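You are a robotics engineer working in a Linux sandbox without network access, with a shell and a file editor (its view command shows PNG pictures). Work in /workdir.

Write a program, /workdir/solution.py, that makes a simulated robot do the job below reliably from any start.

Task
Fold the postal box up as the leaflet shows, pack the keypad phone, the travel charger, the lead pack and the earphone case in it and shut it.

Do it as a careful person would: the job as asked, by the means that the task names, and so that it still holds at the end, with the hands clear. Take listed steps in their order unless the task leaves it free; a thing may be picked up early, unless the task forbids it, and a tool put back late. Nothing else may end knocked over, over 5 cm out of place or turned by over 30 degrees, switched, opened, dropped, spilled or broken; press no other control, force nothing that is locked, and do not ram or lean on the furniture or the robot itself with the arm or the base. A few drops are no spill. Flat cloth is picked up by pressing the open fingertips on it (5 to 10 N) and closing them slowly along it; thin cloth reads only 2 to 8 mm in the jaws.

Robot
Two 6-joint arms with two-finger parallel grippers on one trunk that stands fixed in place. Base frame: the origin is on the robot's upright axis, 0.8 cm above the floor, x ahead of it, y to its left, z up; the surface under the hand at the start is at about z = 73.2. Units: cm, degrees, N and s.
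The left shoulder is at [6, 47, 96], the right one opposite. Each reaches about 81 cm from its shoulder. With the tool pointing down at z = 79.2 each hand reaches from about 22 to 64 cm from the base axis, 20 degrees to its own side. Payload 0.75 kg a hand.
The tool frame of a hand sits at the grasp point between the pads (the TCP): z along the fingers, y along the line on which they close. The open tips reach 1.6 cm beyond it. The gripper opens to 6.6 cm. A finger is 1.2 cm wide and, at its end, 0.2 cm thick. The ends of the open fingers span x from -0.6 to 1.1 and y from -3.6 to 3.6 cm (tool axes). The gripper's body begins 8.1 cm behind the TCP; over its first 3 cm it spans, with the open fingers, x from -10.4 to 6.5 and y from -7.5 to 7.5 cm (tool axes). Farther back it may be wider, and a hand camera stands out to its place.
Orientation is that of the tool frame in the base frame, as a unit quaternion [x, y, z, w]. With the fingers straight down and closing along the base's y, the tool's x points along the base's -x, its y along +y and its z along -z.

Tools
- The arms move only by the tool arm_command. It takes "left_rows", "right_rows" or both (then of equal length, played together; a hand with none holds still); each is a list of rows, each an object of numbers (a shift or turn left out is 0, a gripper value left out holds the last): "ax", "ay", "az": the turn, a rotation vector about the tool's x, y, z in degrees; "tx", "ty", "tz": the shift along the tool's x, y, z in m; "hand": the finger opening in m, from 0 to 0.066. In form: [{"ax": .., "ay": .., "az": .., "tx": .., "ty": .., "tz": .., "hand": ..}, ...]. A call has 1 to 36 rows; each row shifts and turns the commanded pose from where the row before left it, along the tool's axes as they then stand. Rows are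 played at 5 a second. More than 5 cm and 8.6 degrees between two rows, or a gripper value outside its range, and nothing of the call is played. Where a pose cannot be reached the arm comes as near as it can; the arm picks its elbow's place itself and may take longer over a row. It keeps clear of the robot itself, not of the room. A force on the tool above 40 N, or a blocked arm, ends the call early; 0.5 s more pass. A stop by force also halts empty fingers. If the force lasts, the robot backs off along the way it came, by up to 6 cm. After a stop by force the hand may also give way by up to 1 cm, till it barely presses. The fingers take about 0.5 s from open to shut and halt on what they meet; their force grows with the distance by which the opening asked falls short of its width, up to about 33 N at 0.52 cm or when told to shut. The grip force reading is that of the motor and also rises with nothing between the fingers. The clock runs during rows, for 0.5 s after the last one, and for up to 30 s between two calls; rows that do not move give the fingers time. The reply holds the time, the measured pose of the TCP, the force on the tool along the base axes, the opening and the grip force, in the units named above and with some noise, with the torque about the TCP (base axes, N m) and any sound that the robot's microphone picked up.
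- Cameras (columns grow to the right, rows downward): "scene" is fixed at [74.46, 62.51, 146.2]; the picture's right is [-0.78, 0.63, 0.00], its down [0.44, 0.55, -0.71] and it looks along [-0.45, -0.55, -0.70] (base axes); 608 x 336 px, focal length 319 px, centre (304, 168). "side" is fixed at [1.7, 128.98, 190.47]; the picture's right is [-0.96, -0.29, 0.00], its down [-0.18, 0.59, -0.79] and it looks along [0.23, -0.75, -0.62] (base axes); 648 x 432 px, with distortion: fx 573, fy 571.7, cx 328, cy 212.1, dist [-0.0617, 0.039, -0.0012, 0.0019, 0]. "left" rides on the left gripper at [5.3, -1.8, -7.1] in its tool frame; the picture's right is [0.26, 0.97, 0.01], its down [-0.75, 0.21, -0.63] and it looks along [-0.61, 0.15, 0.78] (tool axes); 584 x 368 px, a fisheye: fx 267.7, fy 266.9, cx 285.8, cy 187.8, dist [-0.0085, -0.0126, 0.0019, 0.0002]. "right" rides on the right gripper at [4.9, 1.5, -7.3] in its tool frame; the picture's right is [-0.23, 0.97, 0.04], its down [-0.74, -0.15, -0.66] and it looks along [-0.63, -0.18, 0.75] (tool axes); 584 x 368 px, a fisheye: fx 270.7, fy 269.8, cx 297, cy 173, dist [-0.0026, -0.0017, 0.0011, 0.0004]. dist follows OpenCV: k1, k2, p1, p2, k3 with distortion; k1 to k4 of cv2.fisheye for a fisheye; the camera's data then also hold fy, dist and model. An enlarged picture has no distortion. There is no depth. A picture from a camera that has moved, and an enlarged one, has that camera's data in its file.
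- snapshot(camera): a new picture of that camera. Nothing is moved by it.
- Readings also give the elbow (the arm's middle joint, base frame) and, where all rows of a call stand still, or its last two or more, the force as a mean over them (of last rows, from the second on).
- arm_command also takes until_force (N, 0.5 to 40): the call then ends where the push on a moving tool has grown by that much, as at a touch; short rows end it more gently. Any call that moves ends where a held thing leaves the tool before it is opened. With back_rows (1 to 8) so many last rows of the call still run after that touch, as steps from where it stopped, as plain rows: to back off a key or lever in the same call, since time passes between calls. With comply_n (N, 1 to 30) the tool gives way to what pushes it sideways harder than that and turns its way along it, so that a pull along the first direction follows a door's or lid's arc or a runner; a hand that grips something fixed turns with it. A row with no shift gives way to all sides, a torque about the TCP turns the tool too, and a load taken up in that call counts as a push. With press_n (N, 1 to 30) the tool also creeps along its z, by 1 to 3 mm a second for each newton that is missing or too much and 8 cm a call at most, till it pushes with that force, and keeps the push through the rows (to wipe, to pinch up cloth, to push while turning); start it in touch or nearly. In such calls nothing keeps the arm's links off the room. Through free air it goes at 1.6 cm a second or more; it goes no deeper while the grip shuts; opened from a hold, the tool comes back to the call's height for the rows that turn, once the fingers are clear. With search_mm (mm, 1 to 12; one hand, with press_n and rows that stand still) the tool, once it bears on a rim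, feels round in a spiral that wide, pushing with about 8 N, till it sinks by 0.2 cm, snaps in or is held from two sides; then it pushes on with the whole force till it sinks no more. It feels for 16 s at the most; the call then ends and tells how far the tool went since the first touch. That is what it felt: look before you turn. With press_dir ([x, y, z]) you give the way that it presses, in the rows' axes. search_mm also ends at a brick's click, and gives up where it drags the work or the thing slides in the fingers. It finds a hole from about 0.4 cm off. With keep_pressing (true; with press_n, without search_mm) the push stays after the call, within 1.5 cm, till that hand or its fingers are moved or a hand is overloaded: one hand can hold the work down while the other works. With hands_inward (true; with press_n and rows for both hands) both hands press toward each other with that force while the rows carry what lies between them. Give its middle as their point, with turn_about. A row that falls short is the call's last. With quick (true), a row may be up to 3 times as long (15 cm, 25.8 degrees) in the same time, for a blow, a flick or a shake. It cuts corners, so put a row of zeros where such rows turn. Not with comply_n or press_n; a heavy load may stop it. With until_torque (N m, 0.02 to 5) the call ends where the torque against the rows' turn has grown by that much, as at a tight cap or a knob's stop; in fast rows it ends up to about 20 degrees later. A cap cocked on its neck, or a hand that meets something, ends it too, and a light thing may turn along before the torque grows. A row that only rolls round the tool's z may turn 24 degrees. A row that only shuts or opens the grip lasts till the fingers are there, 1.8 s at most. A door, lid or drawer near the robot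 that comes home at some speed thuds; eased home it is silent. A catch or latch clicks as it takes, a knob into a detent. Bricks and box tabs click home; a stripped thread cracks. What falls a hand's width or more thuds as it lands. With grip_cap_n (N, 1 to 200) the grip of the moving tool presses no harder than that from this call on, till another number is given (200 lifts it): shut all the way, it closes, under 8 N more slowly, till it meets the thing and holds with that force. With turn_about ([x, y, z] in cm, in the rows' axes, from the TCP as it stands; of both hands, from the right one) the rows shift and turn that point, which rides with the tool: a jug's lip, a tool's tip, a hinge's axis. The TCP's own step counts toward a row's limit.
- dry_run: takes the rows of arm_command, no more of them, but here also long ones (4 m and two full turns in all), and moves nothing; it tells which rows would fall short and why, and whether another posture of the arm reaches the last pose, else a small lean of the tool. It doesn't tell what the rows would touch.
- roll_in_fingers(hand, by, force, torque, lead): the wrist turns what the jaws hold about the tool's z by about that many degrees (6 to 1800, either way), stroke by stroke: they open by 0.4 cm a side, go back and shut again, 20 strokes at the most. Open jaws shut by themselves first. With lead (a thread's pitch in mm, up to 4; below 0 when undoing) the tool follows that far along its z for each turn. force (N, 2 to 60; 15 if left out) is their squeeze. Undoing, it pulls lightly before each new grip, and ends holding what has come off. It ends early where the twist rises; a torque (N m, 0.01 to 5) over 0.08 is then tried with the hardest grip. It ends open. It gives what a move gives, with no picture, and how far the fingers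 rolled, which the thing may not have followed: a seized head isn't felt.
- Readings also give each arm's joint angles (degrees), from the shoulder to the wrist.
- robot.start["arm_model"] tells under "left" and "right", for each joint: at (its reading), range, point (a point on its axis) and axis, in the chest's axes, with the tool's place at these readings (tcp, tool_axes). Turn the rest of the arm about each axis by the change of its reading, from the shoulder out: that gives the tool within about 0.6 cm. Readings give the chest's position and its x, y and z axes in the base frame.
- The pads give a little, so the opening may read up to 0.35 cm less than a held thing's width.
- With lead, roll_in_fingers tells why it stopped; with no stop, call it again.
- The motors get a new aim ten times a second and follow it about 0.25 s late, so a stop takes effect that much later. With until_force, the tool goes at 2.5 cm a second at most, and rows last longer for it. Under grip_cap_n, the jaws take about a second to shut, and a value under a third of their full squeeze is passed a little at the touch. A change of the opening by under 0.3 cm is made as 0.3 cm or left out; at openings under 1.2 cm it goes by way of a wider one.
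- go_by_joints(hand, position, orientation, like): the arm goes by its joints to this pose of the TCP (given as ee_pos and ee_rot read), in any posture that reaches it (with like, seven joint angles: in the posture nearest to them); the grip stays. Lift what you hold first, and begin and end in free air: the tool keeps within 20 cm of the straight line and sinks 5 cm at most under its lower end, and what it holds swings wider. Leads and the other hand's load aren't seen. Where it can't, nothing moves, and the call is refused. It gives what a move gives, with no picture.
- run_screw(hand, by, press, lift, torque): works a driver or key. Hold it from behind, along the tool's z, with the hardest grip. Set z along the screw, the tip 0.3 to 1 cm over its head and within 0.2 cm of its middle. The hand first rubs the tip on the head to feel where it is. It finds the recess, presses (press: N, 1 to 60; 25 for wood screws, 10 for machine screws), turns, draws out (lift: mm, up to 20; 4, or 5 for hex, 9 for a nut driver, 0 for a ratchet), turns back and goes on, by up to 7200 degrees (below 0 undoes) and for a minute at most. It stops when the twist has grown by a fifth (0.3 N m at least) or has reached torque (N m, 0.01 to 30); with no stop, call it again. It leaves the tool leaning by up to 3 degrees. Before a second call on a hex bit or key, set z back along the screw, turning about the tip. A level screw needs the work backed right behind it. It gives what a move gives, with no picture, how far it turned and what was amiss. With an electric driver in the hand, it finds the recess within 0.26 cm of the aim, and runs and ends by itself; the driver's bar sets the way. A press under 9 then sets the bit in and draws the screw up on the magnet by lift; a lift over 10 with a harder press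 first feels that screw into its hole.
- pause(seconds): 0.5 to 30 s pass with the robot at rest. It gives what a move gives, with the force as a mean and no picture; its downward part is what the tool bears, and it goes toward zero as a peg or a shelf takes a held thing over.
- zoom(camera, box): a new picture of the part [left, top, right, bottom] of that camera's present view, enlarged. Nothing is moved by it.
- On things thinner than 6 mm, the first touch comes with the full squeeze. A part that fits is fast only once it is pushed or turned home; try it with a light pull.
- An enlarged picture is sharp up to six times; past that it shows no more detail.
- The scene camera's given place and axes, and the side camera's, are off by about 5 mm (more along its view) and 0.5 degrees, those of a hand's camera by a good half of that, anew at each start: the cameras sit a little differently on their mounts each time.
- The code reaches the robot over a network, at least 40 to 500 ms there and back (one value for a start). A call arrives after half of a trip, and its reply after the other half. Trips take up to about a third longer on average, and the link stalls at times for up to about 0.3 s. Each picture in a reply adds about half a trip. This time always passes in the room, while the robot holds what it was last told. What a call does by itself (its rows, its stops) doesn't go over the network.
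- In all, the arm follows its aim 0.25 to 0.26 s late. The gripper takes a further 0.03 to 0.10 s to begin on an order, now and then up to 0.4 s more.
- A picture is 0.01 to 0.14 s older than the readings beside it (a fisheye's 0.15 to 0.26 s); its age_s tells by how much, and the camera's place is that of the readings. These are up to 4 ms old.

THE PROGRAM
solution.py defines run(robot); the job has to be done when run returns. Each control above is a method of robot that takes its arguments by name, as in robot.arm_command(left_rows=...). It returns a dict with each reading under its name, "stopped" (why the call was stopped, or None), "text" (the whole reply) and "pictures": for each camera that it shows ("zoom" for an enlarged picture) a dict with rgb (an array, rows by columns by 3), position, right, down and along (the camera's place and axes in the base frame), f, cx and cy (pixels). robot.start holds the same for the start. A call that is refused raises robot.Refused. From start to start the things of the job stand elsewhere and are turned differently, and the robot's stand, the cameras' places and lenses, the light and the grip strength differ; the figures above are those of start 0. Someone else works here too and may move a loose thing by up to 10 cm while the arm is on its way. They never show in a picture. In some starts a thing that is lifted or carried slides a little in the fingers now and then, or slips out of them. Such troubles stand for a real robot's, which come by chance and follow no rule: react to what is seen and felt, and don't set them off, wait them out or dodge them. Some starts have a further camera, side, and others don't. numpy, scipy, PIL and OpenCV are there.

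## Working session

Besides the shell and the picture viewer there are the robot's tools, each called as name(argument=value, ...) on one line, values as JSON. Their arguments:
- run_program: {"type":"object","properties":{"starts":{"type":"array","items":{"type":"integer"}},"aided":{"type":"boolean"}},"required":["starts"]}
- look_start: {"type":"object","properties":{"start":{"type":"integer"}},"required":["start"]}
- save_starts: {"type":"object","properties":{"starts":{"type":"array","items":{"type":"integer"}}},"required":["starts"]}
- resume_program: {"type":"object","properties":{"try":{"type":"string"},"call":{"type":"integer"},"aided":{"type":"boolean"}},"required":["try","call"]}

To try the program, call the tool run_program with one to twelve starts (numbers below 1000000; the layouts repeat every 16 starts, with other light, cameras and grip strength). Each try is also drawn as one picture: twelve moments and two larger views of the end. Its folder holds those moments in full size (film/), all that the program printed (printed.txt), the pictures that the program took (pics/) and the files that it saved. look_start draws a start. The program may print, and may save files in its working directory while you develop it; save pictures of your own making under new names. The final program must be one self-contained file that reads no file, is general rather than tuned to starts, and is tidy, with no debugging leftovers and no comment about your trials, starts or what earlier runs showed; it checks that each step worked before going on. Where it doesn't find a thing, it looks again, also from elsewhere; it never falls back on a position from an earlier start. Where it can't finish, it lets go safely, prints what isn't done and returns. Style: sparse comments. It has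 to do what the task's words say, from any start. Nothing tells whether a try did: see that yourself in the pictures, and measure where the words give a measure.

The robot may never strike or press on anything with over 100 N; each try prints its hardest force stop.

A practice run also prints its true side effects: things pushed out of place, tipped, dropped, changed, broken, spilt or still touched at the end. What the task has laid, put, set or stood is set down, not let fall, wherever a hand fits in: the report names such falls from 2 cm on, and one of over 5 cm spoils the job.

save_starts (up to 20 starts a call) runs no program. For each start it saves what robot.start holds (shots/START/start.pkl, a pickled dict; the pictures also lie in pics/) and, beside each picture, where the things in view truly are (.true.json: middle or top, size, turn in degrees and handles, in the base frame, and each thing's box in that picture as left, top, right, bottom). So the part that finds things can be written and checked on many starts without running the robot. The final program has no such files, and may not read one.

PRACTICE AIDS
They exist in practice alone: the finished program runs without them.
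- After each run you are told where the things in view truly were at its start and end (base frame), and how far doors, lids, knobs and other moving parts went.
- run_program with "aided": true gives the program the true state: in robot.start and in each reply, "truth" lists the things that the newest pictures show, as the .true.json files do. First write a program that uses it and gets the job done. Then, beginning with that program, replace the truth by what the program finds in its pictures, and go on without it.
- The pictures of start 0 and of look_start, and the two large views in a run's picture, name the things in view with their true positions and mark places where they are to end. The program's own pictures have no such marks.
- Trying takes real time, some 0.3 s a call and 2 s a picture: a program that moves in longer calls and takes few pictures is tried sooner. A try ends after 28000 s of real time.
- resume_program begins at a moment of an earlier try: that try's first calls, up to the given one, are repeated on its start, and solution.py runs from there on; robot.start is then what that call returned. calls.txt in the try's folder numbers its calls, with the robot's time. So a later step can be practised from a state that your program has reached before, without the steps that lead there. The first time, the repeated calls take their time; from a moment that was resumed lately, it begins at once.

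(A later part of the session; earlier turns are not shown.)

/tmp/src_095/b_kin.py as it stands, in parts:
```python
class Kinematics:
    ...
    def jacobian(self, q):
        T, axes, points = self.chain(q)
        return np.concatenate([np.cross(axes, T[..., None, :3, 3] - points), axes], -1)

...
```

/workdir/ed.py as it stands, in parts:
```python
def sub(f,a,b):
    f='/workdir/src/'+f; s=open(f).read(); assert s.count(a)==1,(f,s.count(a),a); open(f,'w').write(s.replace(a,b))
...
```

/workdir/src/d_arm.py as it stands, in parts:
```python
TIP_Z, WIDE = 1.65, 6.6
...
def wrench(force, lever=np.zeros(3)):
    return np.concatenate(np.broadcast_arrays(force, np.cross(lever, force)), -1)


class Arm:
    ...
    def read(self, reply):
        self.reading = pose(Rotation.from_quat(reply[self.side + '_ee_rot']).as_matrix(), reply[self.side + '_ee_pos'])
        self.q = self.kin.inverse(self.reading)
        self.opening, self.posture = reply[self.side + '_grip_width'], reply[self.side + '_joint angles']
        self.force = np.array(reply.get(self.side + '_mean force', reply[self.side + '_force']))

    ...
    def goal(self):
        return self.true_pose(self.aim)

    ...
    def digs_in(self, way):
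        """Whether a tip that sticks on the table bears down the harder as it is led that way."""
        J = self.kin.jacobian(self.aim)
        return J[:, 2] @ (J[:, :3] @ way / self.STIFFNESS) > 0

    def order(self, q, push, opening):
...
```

```bash
cd /workdir && cat src/i_fold.py
```

```text
class Folder(Handler):
    """Carries out the moves on the box."""

    def play(self, arm, stages, jaws=True, more=0, rest=0, step=0.7, angle=5.0):
        """Plays stages while the other hand takes up what the table's friction cannot; returns how far it trails."""
        place, holder = self.box.place, self.other(arm)
        poses = place @ [stage.pose for stage in stages]
        points = [apply(T, TIP_Z * Z) if stage.point is None else apply(place, stage.point) for stage, T in zip(stages, poses)]
        forces = np.array([stage.push + more * stage.way for stage in stages]) @ place[:3, :3].T
        tracks = {arm: self.track(arm, poses, wrench(forces, points - poses[:, :3, 3]),
                                  [stage.opening for stage in stages] if jaws else None, step, angle)}
        if holder.engaged:
            level = np.array([push[:3] * (1, 1, 0) for _, push, _ in tracks[arm]])
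            shares = np.linspace(1, 0, 11)[:, None, None] * (1 - 2.5 / np.maximum(norm(level), 2.5))[:, None]
            pushes = wrench(holder.push[2] * Z - shares * level, TIP_Z * holder.goal[:3, 2]).swapaxes(0, 1)
            tracks[holder] = [(holder.aim, row[short_of(holder.MOST_GIVE, holder.give(holder.aim, row)[1]).argmin()], None)
                              for row in pushes]
        self.send(tracks, rest)
        self.note(arm, stages[-1], more)
        return self.trailing(arm, points[-1])

    def trailing(self, arm, point):
        return (point - apply(arm.pose @ inv(arm.goal), point)) @ self.box.place[:3, :3]

    def drive(self, arm, stages, piece, stuck=4.0):
        """Plays stages piece by piece; what the hand trails by is made up partly by force and partly by way."""
        force = lead = 0
        for i in list(range(0, len(stages), piece)) + [-1, -1]:
            part = stages[i:][:piece]
            soft = arm.give(arm.aim, wrench(self.box.place[:3, :3] @ part[-1].way))[1]
            miss = self.play(arm, part, more=np.clip(force + lead / soft, -5, 14))
            lag = miss @ part[-1].way
            if part[-1] is stages[-1] and lag < 0.15 or norm(miss) > 2.5 and lag < 0 or lag > stuck:
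                break
            share = 1 / (1 + 25 * soft ** 2)
            force, lead = force + 0.7 * lag * (1 - share) / soft, lead + 0.7 * lag * share
        return miss

    def prepare(self, move):
        """Finds a stance; where there is none, makes room and moves the box first."""
        p = self.stance(move)
        for _ in range(3):
            p = self.stance(move, p) if p.fault > 0.3 else p
            if p.fault < 0.5:
                break
            target, better = self.place_for(move)
            if better.fault > p.fault - 0.3:
                break
            tips = [apply(target @ stage.pose, np.vstack(fingers(stage.opening))[::8]) for stage in move.stages(better)]
            self.clear(np.vstack(tips + [apply(blend(self.box.place, target, t), self.box.points()) for t in (0.3, 0.65, 1)]))
            self.carry(target)
            if move.item:
                move.item = self.locate(move.item.name)
            p = self.stance(move, better)
        if p.fault > 4:
            raise Failed('the hands find no room')
        return p

    def clear(self, taken):
        sights = self.overview()
        for name in ITEMS:
            if name not in self.packed:
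                self.find_item(name, sights)
                if distance([self.items[name].solid], taken).min() < 1.2:
                    self.set_aside(name, [taken])

    def carry(self, target):
        for share, bow in ((1, 0), (1, 3), (0.5, 0), (0.5, 2), (0.25, 0)):
            goal, angles = blend(self.box.place, target, share), self.box.angles
            if max(np.divide(gap(self.box.place, goal), (0.6, 2))) < 1:
                return
            moves = [Carry(self.box, name, goal, bow) for name in ('side+', 'side-', 'front') if angles[name] > 70]
            moves += [Drag(self.box, goal, bow)] * (angles['back'] < 5)
            move, p = min(((move, self.stance(move)) for move in moves), key=lambda pair: pair[1].score + 0.3 * bool(pair[0].hold))
            if p.fault < 1 / share:
                break
        before = self.box.place
        (self.drag if move.hold else self.pull)(move, p)
        self.box.place = goal
        for arm in self.arms:
            self.withdraw(arm)
        self.look()
        for name in self.packed:
            self.items[name].place = self.box.place @ inv(before) @ self.items[name].place

    def pull(self, move, p):
        self.park(self.other(p.arm))
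        self.hover(p.arm, move.grip(p), 4.0)
        self.confirm()
        self.descend(p.arm, move.grip(p), 3.5)
        self.jaws(p.arm, 0)
        self.play(p.arm, move.stages(p, 8), False, step=1.2, angle=3)
        self.settle(p.arm, 0.3)
        self.jaws(p.arm, 4.0)

    def drag(self, move, p):
        spots, tracks = {p.arm: move.grip(p), self.other(p.arm): move.hold.pose(p)}, {}
        far, wide = gap(np.eye(4), move.lift)
        lifts = np.array([stage.lift for stage in move.stages(p, int(far + wide / 2) + 3)])
        for arm, T in spots.items():
            self.press(arm, T, move.hold.force)
            poses = self.box.place @ lifts @ T
            ways = np.gradient(poses[:, :3, 3], axis=0)
            pushes = wrench(move.hold.force * (0.25 * ways / (norm(ways)[:, None] + 0.05) - Z))
            tracks[arm] = [(q, push, None) for q, push in zip(arm.joints(poses), pushes)]
        self.confirm()
        self.send(tracks)

    def confirm(self, within=2.0):
        """Looks whether the box is still in its place; a hand that has gone to look comes back."""
        before, waiting = self.box.place, [(arm, arm.goal, arm.asked) for arm in self.arms]
        if not self.look() or gap(before, self.box.place)[0] > within:
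            raise Failed('the box has moved')
        for arm, T, opening in waiting:
            if gap(arm.goal, T)[0] > 1:
                self.travel(arm, T, opening)

    def lift(self, move, p):
        """Takes a flat panel up by friction, far enough for its edge to stay off the table."""
        arm = p.arm
        for thrust in move.thrust * np.roll([1, 1.25, 0.8, 1.4, 1], 3 * self.baffled):
            if not move.flat():
                return
            self.descend(arm, move.beside(p).pose)
            flat = move.stage(p, {}, move.first_lean, 0, -6)
            down = 2 if arm.digs_in(-(self.box.place @ self.box.crease(move.name))[:3, 1]) else 6
            self.play(arm, [flat._replace(pose=shift(z=-0.4) @ move.beside(p).pose), move.stage(p, {}, move.first_lean, thrust, -down),
                            move.stage(p, {}, p.lean, thrust, -1)], step=0.3, angle=3)
            self.play(arm, [move.lifted(p, t * move.top, thrust) for t in (0.15, 0.4, 0.7, 1)], step=2, angle=8)
            self.play(arm, [move.lifted(p, 0.7 * move.top, 0.3 * thrust), move.beside(p)], step=0.4)
            self.look([group._replace(low=0, high=min(group.high, self.box.angles[group.names[0]] + 42)) for group in move.loose])
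        raise Failed(f'the {move.name} does not come up')

    def begin(self, move):
        p = self.prepare(move)
        self.press(self.other(p.arm), move.hold.pose(p), move.hold.force)
        self.hover(p.arm, *move.stages(p)[0][:2])
        self.confirm()
        return p

    def swing(self, move):
        p = self.begin(move)
        self.lift(move, p)
        if move.beside(p).opening != p.arm.asked:
            self.withdraw(p.arm)
            self.hover(p.arm, *move.beside(p)[:2])
        self.descend(p.arm, move.beside(p).pose)
        self.drive(p.arm, move.stroke(p), 4)
        return p

    def sweep(self, move):
        p = self.swing(move)
        self.box.angles.update({name: max(set_after(angle), self.box.angles[name]) for name, angle in move.bent(move.to).items()})
        self.play(p.arm, [move.swung(p, angle) for angle in np.linspace(move.to, move.edge()[1] - 15, 9)[1:]], step=1.5)
        self.withdraw(p.arm)

    def roll(self, move):
        p = self.swing(move)
        self.drive(p.arm, [move.rolled(p, t) for t in np.linspace(0, 4, 12)], 3)
        holder = self.other(p.arm)
        self.move(holder, holder.goal, 0.3 * holder.push)
        self.play(p.arm, [move.rolled(p, t) for t in np.linspace(4, 5, 6)])
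        for force in (0, 10, 14, 18, 20):
            self.jaws(p.arm, 0, rest=3)
            if force and not self.heard:
                # The tabs stand over their slots; rocking the grip draws them down.
                self.play(p.arm, [move.rolled(p, 7)], False, force, angle=2)
            self.send({p.arm: [(p.arm.aim, FREE, p.arm.opening + wider) for wider in np.repeat((0.35, 0.7, 1.05), 3)]})
            if self.heard:
                break
            self.play(p.arm, [move.rolled(p, 6)], False)
        self.box.angles.update(LOCKED)
        self.play(p.arm, [move.rolled(p, 3.5)._replace(push=np.zeros(3))])
        self.withdraw(p.arm)

    def tuck(self, move):
        p = self.begin(move)
        stages = move.stroke(p)
        self.descend(p.arm, stages[0].pose)
        self.drive(p.arm, stages[1:], 5)
        self.play(p.arm, [move.stage(p, angle)._replace(push=np.zeros(3)) for angle in (140, 110, 80)], step=1.5)
        self.withdraw(p.arm)

    def put(self, move):
        if not self.in_reach(move.item):
            self.prepare(Fetch(move.item))
            self.set_aside(move.item.name, [])
            return
        p = self.prepare(move)
        self.transfer(p, move.item, self.box.place @ move.slot @ turn(Z, p.flip), True)

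    def together(self, places, *stages):
        """Plays a stage for each hand, by where that hand takes the box to be; returns how far each trails."""
        tracks, points = {}, {}
        for (arm, place), stage in zip(places.items(), stages):
            T, points[arm] = place @ stage.pose, apply(place, stage.point)
            tracks[arm] = self.track(arm, T, wrench(place[:3, :3] @ stage.push, points[arm] - T[:3, 3]), stage.opening, 0.4, 2.5)
        self.send(tracks)
        self.note(arm, stages[-1])
        return {arm: self.trailing(arm, point) for arm, point in points.items()}

    def bring_lid(self, move, p):
        """The box slides against the front hand meanwhile; returns where each hand has felt it."""
        rear, front = p.arm, self.other(p.arm)
        self.hover(front, Guide.pose(p), 0)
        front.engaged = True
        self.hover(rear, *move.beside(p)[:2])
        self.confirm()
        self.descend(front, Guide.pose(p))
        self.descend(rear, move.beside(p).pose)
        miss = self.drive(rear, move.stroke(p), 4)
        if miss[2] < -1:
            raise Failed('the wings do not go in')
        self.box.angles.update(move.bent(move.to))
        touched = apply(inv(self.box.place) @ front.pose, TIP_Z * Z)[1] + WALL_Y + HALF
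        places = {rear: self.box.place @ shift(y=-miss[1]), front: self.box.place @ shift(y=touched)}
        self.together({rear: places[rear]}, move.behind(p, 0.5, 1.5))
        self.withdraw(front)
        self.confirm(1.5)
        return places

    def lead_flap(self, move, p, places):
        front, lid = self.other(p.arm), max(self.box.angles['lid'], 68)

        def pinch(*how):
            stage = move.pinch(p, *how)
            return self.together(places, move.behind(p, max(stage.push[1], 0) + 0.8), stage)[front]

        def goes_in(most):
            for flap in (72, 90, most):
                if pinch(lid, flap, 3, 0.8)[1] > 0.9:
                    raise Failed('the flap is caught')
                self.settle(front, 0.25, 1)
            for arm in places:
                self.settle(arm, tries=1)
            return pinch(80, most)[2] > -0.9

        astride = move.pinch(p, lid, 55)
        self.hover(front, *astride[:2])
        self.descend(front, inv(self.box.place) @ places[front] @ astride.pose, 3)
        if lid < 80 and not any(goes_in(most) for most in (99, 108, 117)):
            raise Failed('the flap does not go in')
        for how in ((83, 70, 1.8, 2), (84, 40, 2.5, 2), (88, 35, 3.5, 3), (91, 35, 3.5, 5), (89, 35, 3.5, 0))[lid >= 80:]:
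            pinch(*how)
        self.box.angles.update(back=88, lid=92, flap=88)

    def shut(self, move):
        self.box.angles['flap'] = min(self.box.angles['flap'], 70)
        p = self.prepare(move)
        front = self.other(p.arm)
        try:
            self.lead_flap(move, p, self.bring_lid(move, p))
        finally:
            # A lid that does not hold gets the room and the time to show it.
            if front.engaged:
                self.withdraw(front)
                self.move(front, self.box.place @ Guide.pose(p, -13, 13, 25, front.asked))
            self.clear_hands()
            self.robot.pause(seconds=10)
```

```bash
cd /workdir && cat src/j_job.py; cat src/x_job.py; cat mk.sh sm.sh fk.sh; cat /tmp/m.py /tmp/mix.py
```

```text
ON_BASE, ON_LID = Press((-7, 0, 7), (-6, 0, 6)), Press((-7, 0, 7), (16, 21.7, 27))
WALLS, WINGS = ['side+', 'side-'], ['wing+', 'wing-']
EARS = [end + ' ear' + tag for end in ('front', 'back') for tag in '+-']


class Job(Folder):
    """The leaflet's steps, each repeated till the pictures show it done."""

    doubtful = ()

    def find_box_again(self):
        self.follow(self.overview(), slice(None), 30)
        self.look(self.doubtful)

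    def attempt(self, work, move):
        self.doubtful = move.loose
        try:
            work(move)
            self.baffled = False
        except Failed as trouble:
            self.baffled = True
            print('trying again:', trouble)
        self.release()
        self.look(move.loose)

    def fold(self, names, least, work, plan):
        """Works on creases, the handiest first; plan makes the move from a crease's name and its tries so far."""
        tries = dict.fromkeys(names, 0)
        while True:
            due = [name for name in names if self.box.angles[name] < least - 1.5 * tries[name]]
            if not due:
                return
            name = min(due, key=lambda name: self.stance(plan(name, 0)).score) if due[1:] else due[0]
            if tries[name] == 5:
                raise Failed(f'the {name} does not stay folded')
            self.attempt(work, plan(name, tries[name]))
            tries[name] += 1

    def raise_sides(self):
        self.fold(WALLS, 87, self.sweep, lambda name, tries: Sweep(self.box, name, ON_BASE, 171 + 2 * tries))

    def turn_in_ears(self):
        self.fold(EARS, 86, self.tuck, lambda name, tries: Tuck(self.box, name, ON_BASE, 169 + 2 * tries))
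        self.fold(WALLS, 87, self.sweep, lambda name, tries: Sweep(self.box, name, ON_BASE, 97 + 18 * tries))

    def repeat(self, done, work, plan, trouble):
        tries = 0
        while not done():
            if tries == 3:
                raise Failed(trouble)
            self.attempt(work, plan())
            tries += 1

    def roll_front_wall(self):
        self.repeat(lambda: self.heard and self.box.angles['front'] > 82, self.roll, lambda: Roll(self.box, ON_BASE),
                    'the front wall does not lock')
        self.box.angles.update(LOCKED)

    def fold_lid_edges(self):
        self.fold(WINGS, 89, self.sweep, lambda name, tries: Sweep(self.box, name, ON_LID, 172 + 2 * tries))
        self.fold(['flap'], 55, self.sweep, lambda name, tries: Sweep(self.box, name, Press((-7, 0, 7), (17.5, 20, 24)), 122 + 6 * tries))

    def raise_back_wall(self):
        self.fold(['back'], 20, self.sweep, lambda name, tries: Lid(self.box, Press((-7, 0, 7), (-5, 0, 4), 15), 106))

    @staticmethod
    def slot(item):
        """Two rows, with room for the fingers beside each thing."""
        long, wide = item.size[:2] / 2
        x, y, yaw = {'earphone case': (8.4 - wide, 3.7, 90), 'keypad phone': (long - 9.4, 6.8 - wide, 0),
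                     'lead pack': (long - 9.2, wide - 5.2, 0), 'travel charger': (5.2, wide - 5.1, 0)}[item.name]
        return shift(x, y, HALF) @ turn(Z, yaw)

    def check_packed(self, name):
        try:
            item = self.locate(name)
        except Failed:
            # The box may have come to hide it.
            self.prepare(Fetch(self.items[name]))
            item = self.locate(name)
        corners = apply(inv(self.box.place), item.corners(-0.4))
        self.packed.discard(name)
        if (outside_by(rectangle(-10.6, 10.6, -7.5, 8), corners) < 0).all():
            self.packed.add(name)
        return name in self.packed

    def pack(self):
        for name in ('earphone case', 'keypad phone', 'lead pack', 'travel charger') * 2:
            for _ in range(4):
                if not self.check_packed(name):
                    self.attempt(self.put, Put(self.items[name], self.slot(self.items[name])))
                else:
                    break
        if len(self.packed) < len(ITEMS):
            raise Failed('not in the box: ' + ', '.join(set(ITEMS) - self.packed))

    def is_shut(self):
        """Seen from low down, a lid that stood ajar would show against the table beyond the box."""
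        def beyond(camera):
            return ajar[~blocked([body], camera[:3, 3], unit(ajar - camera[:3, 3]), 999)]

        angles, body = self.box.angles, prism(rectangle(-11.6, 11.6, -9.1, 9.1), -1, 5.35) @ inv(self.box.place)
        if angles['back'] + angles['lid'] < 155:
            return False
        ajar = apply(self.box.place, block(np.linspace(-10.2, 10.2, 21), (-6.8, -6, -5, -4), [6.1]))
        options = [(arm, q) for arm in self.arms for q in self.viewpoints(arm, ajar.mean(0), 24, 36, 76)]
        for arm, q in sorted(options, key=lambda option: -len(beyond(option[0].camera_pose(option[1]))))[:10:2]:
            sight = self.look_from(arm, q)
            pts = beyond(sight.T)
            if len(pts) and (sight.sees(pts, [PLATFORM]) & (sample(sight.card, sight.pixels(pts)) < 0.3)).mean() > 0.6:
                angles.update(back=88, lid=92)
                return True
        angles['lid'] = min(angles['lid'], 84)
        return False

    def shut_lid(self):
        self.look([Loose([name], self.box.angles[name] - 14, self.box.angles[name] + 14) for name in ('back', 'lid')])
        self.repeat(self.is_shut, self.shut, lambda: Shut(self.box), 'the lid does not stay shut')


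def run(robot):
    job = Job(robot)
    steps = [job.survey, job.raise_sides, job.turn_in_ears, job.roll_front_wall, job.fold_lid_edges, job.raise_back_wall,
             job.pack, job.shut_lid]
    for _ in range(4):
        try:
            while steps:
                steps[0]()
                steps.pop(0)
            return
        except (Failed, robot.Refused, ValueError) as trouble:
            print(trouble)
            if steps[0] not in (job.survey, job.find_box_again):
                steps.insert(0, job.find_box_again)
        finally:
            job.clear_hands()
    print('not done:', ', '.join(step.__name__.replace('_', ' ') for step in steps))
import json, time, traceback, glob
def show(p): return ' '.join(f'{k.replace("hold_","h")}={v:.1f}' if k!='arm' else v.side for k,v in vars(p).items())
def tname(k):
    n=k.replace('postal box ','').replace('lid ','').replace('wall top','rim').replace(' wall','')
    if n.startswith('left '): n=n[5:]+'-'
    if n.startswith('right '): n=n[6:]+'+'
    return n
class _P(pickle.Pickler):
    def persistent_id(s,o):
        if isinstance(o,type) and globals().get(o.__name__) is o and o.__module__==Rec.__module__: return o.__name__
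class _U(pickle.Unpickler):
    def persistent_load(s,n): return globals()[n]
STEPS='survey raise_sides turn_in_ears roll_front_wall fold_lid_edges raise_back_wall pack shut_lid'.split()
class Dev(Job):
    walls=[];verbose=1;watch=();off=np.eye(4);step='survey'
    def dump(s,name):
        r=s.robot;s.n=r.n;s.robot=None;rep=s.reply;s.reply={k:v for k,v in rep.items() if k!='pictures'}
        for c in s.stands: c.view.rgb=None
        for a in s.arms: a.picture=dict(a.picture,rgb=a.picture['rgb'].shape)
        _P(open(name+'.ck','wb')).dump(s.__dict__);s.robot=r;s.fill()
    def fill(s):
        for a in s.arms: a.picture['rgb']=np.zeros(a.picture['rgb'],np.uint8)
    def ck(s,name):
        s.dump(str(s.robot.n));print('CK',s.robot.n,name,'t=%.0f'%s.reply['clock'],flush=True)
    @classmethod
    def load(c,robot,f):
        s=c.__new__(c);s.__dict__=_U(open('/workdir/runs/'+f+'.ck','rb')).load();s.robot=robot;robot.n=s.n
        for a in s.arms:
            if not hasattr(a,'picture'): a.picture=dict(json.load(open('/workdir/runs/073_'+f[4:].split('/')[0]+'/pics/000_%s.json'%a.side)),rgb=(368,584,3))
        s.fill();s.__dict__.setdefault("baffled",False);[(a.__dict__.setdefault("drift",.1),a.__dict__.setdefault("posture",[*a.q[:2],0,*a.q[2:]])) for a in s.arms]
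        return s
    @classmethod
    def auto(c,robot,*names):
        return c.load(robot,min(names,key=lambda f:abs(c.load(robot,f).reply['clock']-robot.start['clock'])))
    def attempt(s,work,move):
        s.ck(type(move).__name__+' '+(getattr(move,'name','') or move.item.name)+' '+str(getattr(move,'to','')));super().attempt(work,move)
    def prepare(s,move):
        p=super().prepare(move);print(' plan',show(p));return p
    def place_for(s,move):
        T,p=super().place_for(move);print(' place',s.box.place[:2,3].round(1),heading(s.box.place).round(),'->',T[:2,3].round(1),heading(T).round(),'fault %.1f'%p.fault);return T,p
    def transfer(s,p,item,target,*a):
        print(' transfer',s.robot.n,item.name,item.place[:2,3].round(1),'->',target[:2,3].round(1),show(p));super().transfer(p,item,target,*a)
    def locate(s,name):
        n=s.robot.n;it=super().locate(name);t=s.robot.truth.get(name)
        if t: print('  item',s.robot.n,name,'calls',s.robot.n-n,'err',(apply(s.off,t['centre'])-it.place[:3,3])[:2].round(1),round(wrap(heading(it.place)-90-t['yaw'],180)),(it.size[1::-1]-t['size'][:2]).round(1),'box',apply(inv(s.box.place),it.place[:3,3])[:2].round(1),'tilt',t['tilt'])
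        return it
    def tangles(s,T): return {tname(t['name']):t['now'] for t in T if 'now' in t and t['name'].startswith('postal')}
    def tplace(s):
        b=s.robot.truth.get('postal box');return b and [s.off@shift(*b['centre'])@turn(Z,b['yaw']),b['tilt']]
    def survey(s):
        super().survey();T=s.tplace()
        if T: s.off=s.box.place@inv(T[0]);print('survey',s.robot.n,(s.box.place-T[0])[:3,3].round(2))
    def note(s,arm,stage,more=0):
        A=s.tangles(s.reply.get('truth',[]));e=s.box.place[:3,:3].T@(arm.pose[:3,3]-arm.goal[:3,3]);T=s.tplace()
        bb=' box %s %d %s'%((inv(s.box.place)@T[0])[:3,3].round(1),round(heading(inv(s.box.place)@T[0])),T[1]) if T else ''
        print('    .',s.robot.n,' '.join('%s %.0f/%.0f'%(k,v,A.get(k,np.nan)) for k,v in (stage.bent or {}).items()),'flap %.0f'%A.get('flap',np.nan) if s.step=='shut_lid' else '','e',e.round(1),'w',arm.opening,'m%.1f'%more,bb,'CLICK'*bool(s.heard and s.step=='roll_front_wall'))
    def look(s,loose=()):
        s.loose=loose;s.dump('look%d'%s.robot.n);return super().look(loose)
    def measure(s,sights,loose):
        ok=super().measure(sights,loose);A=s.tangles(s.robot.truth.values());T=s.tplace();E=s.box.angles
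        D=inv(s.box.place)@T[0] if T else np.eye(4)
        bad=[k for k in A if abs(A[k]-E[k])>4]
        print('  look',s.robot.n,s.box.place[:2,3].round(1),heading(s.box.place).round(),'d%.2f'%norm(D[:2,3]),'ag%.2f'%s.agreement(sights),'' if ok else 'UNSURE',' '.join('%s=%.0f/%.0f'%(k,E[k],A.get(k,np.nan))+'!'*(k in bad) for k in dict.fromkeys([*(n for g in loose for n in g.names),*bad])))
        return ok
    def go(s,last='shut_lid'):
        for k in STEPS[STEPS.index(s.step):STEPS.index(last)+1]: getattr(s,k)()
def _wrap(k,f):
    def g(s):
        s.step=k;f(s);print('DONE',k,s.robot.n,'t=%.0f'%s.reply['clock'],flush=True)
    g.__name__=k;return g
for _k in STEPS: setattr(Dev,_k,_wrap(_k,getattr(Dev,_k)))
_run=run
def run(robot):
    import sys
    robot=Rec(robot);so=sys.stdout;sys.stdout=open('dev.txt','w')
    try: main(robot)
    except Exception: traceback.print_exc(limit=-2,file=so);traceback.print_exc(limit=-4,file=sys.stdout)
    finally: robot.save();sys.stdout.close();sys.stdout=so
def _once(s):
    s.attempt(s.shut,Shut(s.box));r=s.robot.pause(seconds=10);print('END',s.tangles(s.robot.snapshot(camera='scene').get('truth',[])))
Dev.once=_once
cd /workdir; cat src/[a-w]_*.py src/x_{dev,job}.py $@ > solution.py
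# one-paragraph summary of a run's dev log
for r in "$@"; do echo "== $r $(ls /workdir/runs/$r/pics | grep -c '^000_side.png')side"; awk '/^CK/{printf " %s:%s",$2,($3=="Put"?$5:($3=="Tuck"?substr($4,1,1) $5:($3=="Sweep"?$4:$3)));next} /^ place/{printf " [mv]";next} /^trying again/{s=$0;sub(/trying again: /,"",s);sub(/ \(the readings.*/,"",s);sub(/ hand.: the force.*/,"",s);sub(/stopped in row /,"F",s);printf " {%s}",substr(s,1,60);next} /^  TEXT/{printf " T";next} /UNSURE/{printf " ?";next} /^  look/{printf ".";next} /^(DONE|survey|  *)/{next} {printf " <<%s>>",substr($0,1,90)} END{print ""}' /workdir/runs/$r/dev.txt; done
grep -h "place\|CK\|trying\|END\|LIMIT\|transfer\|plan\|Error" $@ | sed -E 's/ (along|pitch|dx)=.*fault/ fault/; s/ t=0//; s/score=[0-9.]*//' | cut -c1-110 | tr '\n' ';' | sed 's/CK [0-9]*/\n/g'
def main(robot):
    global Job
    Job=Dev;_run(robot)
def main(robot):
    global Job
    if int(robot.start['left_ee_pos'][0]*100)%2: robot.start={**robot.start,'pictures':{k:v for k,v in robot.start['pictures'].items() if k!='side'}}
    print('cameras',list(robot.start['pictures']))
    Job=Dev;_run(robot)
```

```bash
cd /workdir && cat ed.py && python3 - <<'E'
exec(open('/workdir/ed.py').read())
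sub('d_arm.py','''        J = self.kin.jacobian(self.aim)
        return J[:, 2] @ (J[:, :3] @ way / self.STIFFNESS) > 0
''','''        J = self.kin.jacobian(self.aim) @ wrench(np.eye(3), TIP_Z * self.goal[:3, 2]).T
        return np.linalg.solve(J.T / self.STIFFNESS @ J, way)[2] < 0
''')
E
bash mk.sh /tmp/m.py; python3 lifts.py runs/089_* runs/093_* runs/094_start148 runs/094_start157 | awk '{print ($1>0),$2,$5}' | sort | uniq -c
```

```text
def sub(f,a,b):
    f='/workdir/src/'+f; s=open(f).read(); assert s.count(a)==1,(f,s.count(a),a); open(f,'w').write(s.replace(a,b))
def between(f,a,b,new):
    f='/workdir/src/'+f; s=open(f).read(); i=s.index(a); j=s.index(b,i+1) if b else len(s); open(f,'w').write(s[:i]+new+s[j:])
      1 0 False side+
     24 0 False side-
      1 0 False wing+
     25 0 False wing-
     25 1 True back
     28 1 True flap
     34 1 True front
     38 1 True side+
      2 1 True side-
     43 1 True wing+
      7 1 True wing-
```

```bash
cd /workdir && cat src/e_rig.py src/h_y_handle.py
```

```text
PLATFORM = prism(rectangle(-40, 17, -90, 90), 77.5, 83.3)


class Rig:
    """Both arms, what stands around them, and the moves that they can make."""

    def __init__(self, robot):
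        self.robot = robot
        self.arms = [Arm(robot.start, side) for side in SIDES]
        self.reply = robot.start
        self.random = np.random.default_rng(1)
        self.box = None
        self.table = 74.0
        self.top = rectangle(30, 60, -50, 50)
        self.fixtures, self.walls = [], []
        self.items, self.packed = {}, set()
        self.heard, self.baffled = '', False

    def other(self, arm):
        return self.arms[1 - self.arms.index(arm)]

    def send(self, tracks, rest=0, **options):
        """Plays each arm's list of (joints, push, opening)."""
        orders = {arm: [arm.order(*step) for step in track + track[-1:] * rest] for arm, track in tracks.items()}
        while any(orders.values()):
            orders = {arm: arm.divided(order) for arm, order in orders.items()}
            count = min(max(map(len, orders.values())), 36)
            self.reply = self.robot.arm_command(**{arm.side + '_rows': arm.rows(order, count) for arm, order in orders.items()},
                                                **options)
            lines, stop = self.reply['text'].split('\n'), self.reply['stopped']
            self.heard += ''.join(line for line in lines if 'click' in line)
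            for arm in self.arms:
                arm.read(self.reply)
                short = stop or any('short by' in line and line.startswith(arm.side) for line in lines)
                arm.drift += 1 if short else 0.002 * (arm in orders)
            if stop and 'left the tool' in stop and not any(arm.load for arm in self.arms):
                # A wall that folds away from a finger counts as lost, too.
                count = int(re.search(r'\d+|$', stop)[0] or count)
                for arm in self.arms:
                    orders[arm], arm.command = orders.get(arm, [])[count:] or [(arm.command, arm.asked)], arm.reading
                continue
            if stop:
                for arm in self.arms:
                    arm.restart()
                raise Failed(stop)
            orders = {arm: order[count:] for arm, order in orders.items()}

    def track(self, arm, poses, push=None, opening=None, step=1.5, angle=5.0):
        """Straight pieces through the poses; push and opening are one value or one for each pose."""
        poses = np.reshape(poses, (-1, 4, 4))
        pushes = np.broadcast_to(arm.push if push is None else push, (len(poses), 6))
        openings = np.broadcast_to(opening, len(poses))
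        here, load, track = arm.goal, arm.push, []
        for there, new, width in zip(poses, pushes, openings):
            far, wide = gap(here, there)
            count = int(max(far / step, wide / angle, np.abs(arm.give(arm.aim, new - load)[0]).max() / 1.5)) + 1
            for t in np.arange(1, count + 1) / count:
                track.append((arm.joints(blend(here, there, t)), load + t * (new - load), width))
            here, load = there, new
        return track

    def move(self, arm, poses, push=None, opening=None, step=1.5, angle=5.0, **options):
        self.send({arm: self.track(arm, poses, push, opening, step, angle)}, **options)

    def jaws(self, arm, opening, rest=1, **options):
        self.send({arm: [(arm.aim, arm.push, opening)]}, rest, **options)

    def settle(self, arm, within=0.12, tries=2):
        for _ in range(tries):
            far, wide = gap(arm.pose, arm.goal)
            if far < within and wide < 4 * within:
                break
            miss = np.clip(arm.aim - arm.q, -1.5, 1.5)
            arm.bias, arm.way = arm.bias + 0.65 * miss, np.clip(arm.way + miss / 0.15, -1, 1)
            self.send({arm: [(arm.aim, arm.push, None)]})

    def things(self, but=None):
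        return [item.solid for item in self.items.values() if item is not but]

    def scenery(self):
        return self.fixtures + [PLATFORM] + self.box.solids(None, self.box.place)

    def hand_cost(self, arm, T, opening, panels, frame=np.eye(4), room=-0.15, but=None):
        """How far a hand's pose is from easy reach and free room; the fingers may come within room."""
        q = arm.joints(T)
        shape = np.vstack(fingers(opening) + HOUSINGS)
        margin = np.clip(room + 0.2 * (-0.5 - shape[:, 2]), room, max(room, 1.0))
        pts = apply(T, shape)
        low = pts[..., 2].reshape(-1, len(shape)).min(0) < self.table + 13
        cost = arm.awkward(q) + short_of(pts[..., 2] - self.table, margin).max(-1)
        cost += short_of(distance([PLATFORM], pts[..., low, :]), 1.8).max(-1, initial=0)
        cost += short_of(distance(self.things(but), pts[..., low, :]), 0.6).max(-1, initial=0)
        cost += short_of(distance(self.fixtures + self.walls, pts), 1.8).max(-1)
        cost += 2 * short_of(distance(panels, apply(inv(frame) @ T, shape)), margin).max(-1)
        return cost, q

    @staticmethod
    def crowding(first, second):
        apart = norm(first[0][..., :, None, :] - second[0][..., None, :, :]) - first[1][:, None] - second[1]
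        return short_of(apart, 2.0).max((-1, -2))

    def search(self, cost_of, ranges, rounds=22, size=48, hint=None):
        """The cheapest values by differential evolution; a range is (low, liked, high) or a pair of choices."""
        low, liked, high = (np.array([r[i] for r in ranges.values()], float) for i in (0, -2, -1))
        free = np.array([len(r) == 3 for r in ranges.values()])
        draw = self.random

        def rated(batch):
            batch = np.where(free, np.clip(batch, low, high), np.where(abs(batch - low) < abs(batch - high), low, high))
            fault = cost_of(SimpleNamespace(**dict(zip(ranges, batch.T))))
            return np.c_[fault + 0.5 * (free * ((batch - liked) / (high - low)) ** 2).sum(1), fault, batch]

        anywhere = draw.uniform(low, high, (4 * size, len(low)))
        batch = np.where(free, liked + (anywhere - liked) * draw.uniform(0.2, 1, (4 * size, 1)), anywhere)
        batch[0] = [getattr(hint, name, value) for name, value in zip(ranges, liked)]
        kept = rated(batch)
        kept = kept[np.argsort(kept[:, 0])[:size]]
        for _ in range(rounds):
            own = kept[:, 2:]
            good, first, second = (own[draw.integers(0, count, size)] for count in (size // 6, size, size))
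            mixed = own + draw.uniform(0.4, 0.9, (size, 1)) * (good - own + first - second)
            tried = rated(np.where(draw.random(own.shape) < 0.8, mixed, own))
            kept = np.where(tried[:, :1] < kept[:, :1], tried, kept)
            kept = kept[np.argsort(kept[:, 0])]
        return SimpleNamespace(**dict(zip(ranges, kept[0, 2:])), fault=kept[0, 1], score=kept[0, 0])

    def route_cost(self, arm, corners, opening):
        """The hand trails and cuts corners, so it needs more room the farther it is from the route's ends."""
        t = np.linspace(0, 1, 11)[:, None]
        q = np.concatenate([a[..., None, :] * (1 - t) + b[..., None, :] * t for a, b in zip(corners, corners[1:])], -2)
        T, other = arm.true_pose(q), self.other(arm)
        away = np.minimum(*(norm((T - T[..., [end], :, :])[..., :3, 3]) for end in (0, -1)))
        pts = apply(T, np.vstack([finger[::3] for finger in fingers(opening)] + HOUSINGS))
        room = np.minimum(distance(self.scenery() + self.things() + self.walls, pts), pts[..., 2] - self.table).min(-1)
        crowding = self.crowding(arm.balls(q, opening), other.balls(other.aim, other.opening))
        return (short_of(room, np.minimum(1.2 + 0.3 * away, 4.5)) ** 2 / 4 + crowding).sum(-1)

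    def route(self, arm, goal, opening):
        """The corners of a way in joint angles, and how far it is from free."""
        way, fault = [goal], self.route_cost(arm, np.linspace(arm.aim, goal, 4), opening)
        bends = np.array([(0.3, 0, 0, 6), (0.7, 0, 0, 6)])
        for spread in np.linspace(1, 0.4, 9):
            if fault < 0.05:
                break
            tried = bends[:, None] + spread * self.random.normal(0, (0.2, 6, 7, 6), (2, 24, 4))
            T = pose(p=tried[..., 1:]) @ arm.true_pose(arm.aim + tried[..., :1].clip(0, 1) * (goal - arm.aim))
            corners = np.array(np.broadcast_arrays(arm.aim, *arm.joints(T), goal))
            faults = self.route_cost(arm, corners, opening) + 100 * arm.awkward(corners[1:3]).sum(0)
            best = np.argmin(faults + 0.002 * norm(np.diff(corners, axis=0)).sum(0))
            if faults[best] < 0.95 * fault:
                way, fault, bends = list(corners[1:, best]), faults[best], tried[:, best]
        return way, fault

    def realign(self, arm):
        """The robot's commanded pose drifts from the one reckoned here, most where a row falls short; this sets it anew."""
        with suppress(self.robot.Refused):
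            arm.read(self.robot.go_by_joints(hand=arm.side, position=arm.reading[:3, 3].tolist(), like=arm.posture,
                                             orientation=Rotation.from_matrix(arm.reading[:3, :3]).as_quat().tolist()))
            arm.restart()
            arm.drift = 0

    def travel(self, arm, T, opening=None, rest=0):
        """Goes through free air to a pose."""
        goal, width, other = arm.joints(T), arm.opening if opening is None else opening, self.other(arm)
        if arm.drift >= 1 and not other.engaged:
            self.realign(arm)
        corners, fault = self.route(arm, goal, width)
        if fault > 0.3 and not other.engaged and gap(other.goal, self.home(other))[0] > 2 and gap(T, self.home(arm))[0] > 2:
            self.park(other)
            corners, fault = self.route(arm, goal, width)
        track = []
        for a, b in zip([arm.aim] + corners, corners):
            poses = arm.kin.forward(np.linspace(a, b, 9))
            far, wide = np.max([gap(A, B) for A, B in zip(poses, poses[1:])], 0) * 8
            count = int(max(far / 4.0, wide / 7.5, np.abs(b - a).max() / 10)) + 2
            steps = np.minimum(np.minimum(np.arange(count), np.arange(count)[::-1]) + 1, 2)
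            track += [(a + (b - a) * t, np.zeros(6), opening) for t in np.cumsum(steps) / steps.sum()]
        self.send({arm: track}, rest)

    def home(self, arm):
        return pose(rot(Z, -30 * arm.sign) @ DOWN, (32, 36 * arm.sign, 95))

    def park(self, arm):
        self.travel(arm, self.home(arm), WIDE, rest=1)


FREE = np.zeros(6)


class Handler(Surveyor):
    """Brings a hand to its work, and takes the things from one place to another."""

    def gather(self):
        for arm in self.arms:
            if arm.drift > 0.01 and not any(each.engaged for each in self.arms):
                self.realign(arm)
                if arm.drift > 0.2:
                    self.park(arm)
                    self.realign(arm)

    def hover(self, arm, T, opening):
        self.gather()
        self.travel(arm, self.box.place @ T @ shift(z=-7), opening)

    def descend(self, arm, T, short=1.2):
        arm.engaged = True
        self.move(arm, self.box.place @ T @ shift(z=-short))
        self.settle(arm)
        self.move(arm, self.box.place @ T, step=short / 3)

    def press(self, arm, T, force):
        self.hover(arm, T, 0)
        self.descend(arm, T)
        self.move(arm, arm.goal, wrench(-min(force, 18) * Z, TIP_Z * arm.goal[:3, 2]))
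        if force > 18:
            most = min(26 / norm(arm.force), 4.9 / arm.give(arm.aim, arm.push)[1], force / 18)
            self.move(arm, arm.goal, arm.push * max(most, 0.9))

    def withdraw(self, arm):
        if not arm.engaged:
            return
        if arm.push.any():
            self.move(arm, arm.goal, FREE)
        self.move(arm, arm.goal @ shift(z=[-1.5, -7]), step=1.6)
        arm.engaged, arm.bias = False, FREE

    def release(self):
        """The hand that presses harder leaves last."""
        for arm in sorted(self.arms, key=lambda arm: -arm.push[2]):
            with suppress(Failed, self.robot.Refused):
                self.withdraw(arm)

    def clear_hands(self):
        self.release()
        for arm in self.arms:
            with suppress(Failed, self.robot.Refused):
                self.park(arm)

    def pick(self, p, item):
        arm = p.arm
        T = item.place @ Put.grip(p)
        self.gather()
        self.travel(arm, T @ shift(3, 0, -11), WIDE, rest=2)
        sight = self.snap(arm)
        seen = self.find_item(item.name, [sight], item.on_edge) or sight.shows(item)
        if not seen or gap(item.place, self.items[item.name].place)[0] > 1.2:
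            raise Failed(f'the {item.name} has moved')
        for T in T @ shift(y=[0, 0.5, -0.5]):
            arm.bias = FREE
            self.move(arm, shift(z=item.size[2] + 3) @ T)
            self.descend(arm, inv(self.box.place) @ shift(z=item.size[2] - 1.3) @ T, 1.8)
            self.settle(arm, 0.5, 1)
            if (arm.pose - arm.goal)[2, 3] < 0.55:
                break
        else:
            raise Failed(f'the fingers do not get round the {item.name}')
        self.move(arm, T, step=0.4)
        self.jaws(arm, 0, rest=5, grip_cap_n=9)
        if abs(arm.opening - item.size[1]) > 1.3:
            raise Failed(f'the {item.name} is not in the jaws')
        arm.load = self.items[item.name] = item

    def flight(self, arm, target, grip):
        """The hand's poses on the lowest easy way of its load, bowed round what stands high and turning either way."""
        item, t = arm.load, np.linspace(0, 1, 25)
        straight = np.array([blend(item.place, target, share) for share in t])
        card, panels = apply(self.box.place, self.box.points()), self.box.solids(None, self.box.place)

        def way(bow, extra):
            places = shift(bow * sin(180 * t)) @ straight @ turn(Z, extra * t)
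            off, tops = outside_by(item.outline(), apply(inv(places), card)), card[:, 2] - self.table
            heights = np.maximum(np.where(off < 3.5, tops + 1.3, 3.3), np.where(off < 9, tops - 5, 0)).max(1)
            poses = shift(z=heights) @ places @ grip
            cost, q = self.hand_cost(arm, poses, WIDE, panels, room=1, but=item)
            cost += short_of(-outside_by(self.top, places[:, :3, 3]), 4) + 0.05 * heights
            return cost.max() + 0.003 * np.abs(np.diff(q, axis=0)).sum(), poses

        return min((way(*option) for option in product((0, -5, -10, -16, 5, 10), (0, 360, -360))), key=lambda entry: entry[0])[1]

    def fly(self, arm, target, grip):
        self.move(arm, self.flight(arm, target, grip), step=1.6, angle=7)
        self.settle(arm)
        arm.load.place = target
        if arm.opening < 1:
            raise Failed(f'the {arm.load.name} has slipped out')

    def transfer(self, p, item, target, boxed=False):
        """Takes a thing to a target; one in the box goes with the box if that is moved meanwhile."""
        arm, grip, slot = p.arm, Put.grip(p), inv(self.box.place) @ target
        self.park(self.other(arm))
        try:
            self.pick(p, item)
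            self.move(arm, shift(z=0.8) @ arm.goal, step=0.4)
            self.fly(arm, target, grip)
            if boxed:
                self.look()
                target = self.box.place @ slot
                if gap(item.place, target)[0] > 0.5:
                    self.fly(arm, target, grip)
            self.move(arm, shift(z=[2.5, 0.6]) @ target @ grip, step=1)
            self.settle(arm, 0.2, 1)
            self.move(arm, shift(z=-0.1) @ target @ grip, step=0.25)
            self.jaws(arm, arm.opening + 0.7, rest=2)
        finally:
            if arm.load:
                spot = arm.pose @ inv(grip)
                item.place = shift(*spot[:2, 3], self.table) @ turn(Z, heading(spot))
            self.let_go(arm)

    def let_go(self, arm):
        """Sets down what the hand still holds, and lifts the fingers clear."""
        held, arm.load = arm.load and arm.asked == 0 and arm.opening > 1, None
        if held:
            self.move(arm, shift(z=self.table + 2.2 - arm.goal[2, 3]) @ arm.goal, step=0.5)
        if arm.engaged:
            self.jaws(arm, arm.asked or arm.opening + 1, grip_cap_n=200)
            self.move(arm, shift(z=[2.5, 8]) @ arm.goal, step=1.2)
        arm.engaged, arm.bias = False, FREE

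    def in_reach(self, item):
        return self.by_either(lambda arm, p: self.hand_cost(arm, item.place @ Put.grip(p), WIDE, [], but=item)[0], Put.ranges).fault < 0.7

    def set_aside(self, name, taken):
        """Moves a thing to within easy reach and away from the points that the work will take up."""
        item, card = self.locate(name), np.vstack([apply(self.box.place, self.box.points()), *taken])

        def place(p):
            return shift(p.dx, p.dy) @ item.place @ turn(Z, p.yaw)

        def cost(arm, p):
            middle = place(p)[:, :3, 3]
            free = [norm(middle[:, None, :2] - card[:, :2]).min(1) - 2, distance(self.things(item) + self.fixtures, middle), -outside_by(self.top, middle)]
            total = sum(self.grasp_cost(arm, item, T @ Put.grip(p), self.box.place) for T in (item.place, place(p)))
            return total + 0.2 * short_of(57, norm((middle - arm.kin.shoulder)[:, :2])) + short_of(np.min(free, 0), item.size[0] / 2 + 3)

        p = self.by_either(cost, dict(dx=(-30, 0, 30), dy=(-40, 0, 40), yaw=(-90, 0, 90), **Fetch.ranges), 40, self.stance(Fetch(item)))
        if self.grasp_cost(p.arm, item, item.place @ Put.grip(p), self.box.place) < 2 and p.fault < 5:
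            self.transfer(p, item, place(p))
```

```bash
cd /workdir && time python3 fake.py 5 > /tmp/f5.txt 2>&1; bash fk.sh /tmp/f5.txt; tail -3 /tmp/f5.txt; bash mk.sh /tmp/mix.py; df -h /workdir | tail -1
```

```text
 Sweep side+ 171; plan fault=0.2  left;
 Sweep side- 171; place [49.5 -2.5] 180.0 -> [39.9 11.8] -165.0 fault 0.3; transfer 28 keypad phone [35.5 27.1] -> [54.4 42. ] fault=0.0  left; transfer 42 lead pack [49.2 29. ] -> [36.9 40.8] fault=0.0  left; plan fault=0.1  left;
 Tuck back ear+ 169; plan fault=0.0  right;
 Tuck front ear- 169; plan fault=0.0  left;
 Tuck front ear+ 169; place [39.9 11.8] -165.0 -> [40.7  5.7] -175.0 fault 0.0; plan fault=0.0  left;
 Tuck back ear- 169; plan fault=0.0  right;
 Roll front 163; plan fault=0.1  left;
 Sweep wing+ 172; place [40.7  5.7] -175.0 -> [51.6 13.2] 156.0 fault 0.0; plan fault=0.0  left;
 Sweep wing- 172; plan fault=0.3  right;
 Sweep flap 122; plan fault=0.1  right;
 Lid back 106; plan fault=0.0  right;
 Put earphone case ; place [51.6 13.2] 156.0 -> [47.7  5.7] 164.0 fault 0.0; plan fault=0.0  right; transfer 312 earphone case [ 64.8 -38.9] -> [40.9  3.8] fault=0.0  right;
 Put keypad phone ; plan fault=0.0  left; transfer 326 keypad phone [54.4 42. ] -> [50.   0.6] fault=0.0  left;
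 Put lead pack ; plan fault=0.0  left; transfer 340 lead pack [36.9 40.8] -> [52.4  7.3] fault=0.0  left;
 Put travel charger ; place [47.7  5.7] 164.0 -> [44.3 -2.5] 173.0 fault 0.0; plan fault=0.0  right; transfer 362 travel charger [ 37.9 -43.5] -> [39.5  1.2] fault=0.0  right;
 Shut back 152; plan fault=0.0  right;AttributeError: 'NoneType' object has no attribute 'T';END 5 shut_lid cpu 113 calls 410 rows 3704;                 ^^^^^^^
AttributeError: 'NoneType' object has no attribute 'T'
END 5 shut_lid cpu 113 calls 410 rows 3704
/dev/vda        252G  8.3G   73G  11% /
real	1m54.194s
user	1m52.813s
sys	0m1.207s
```

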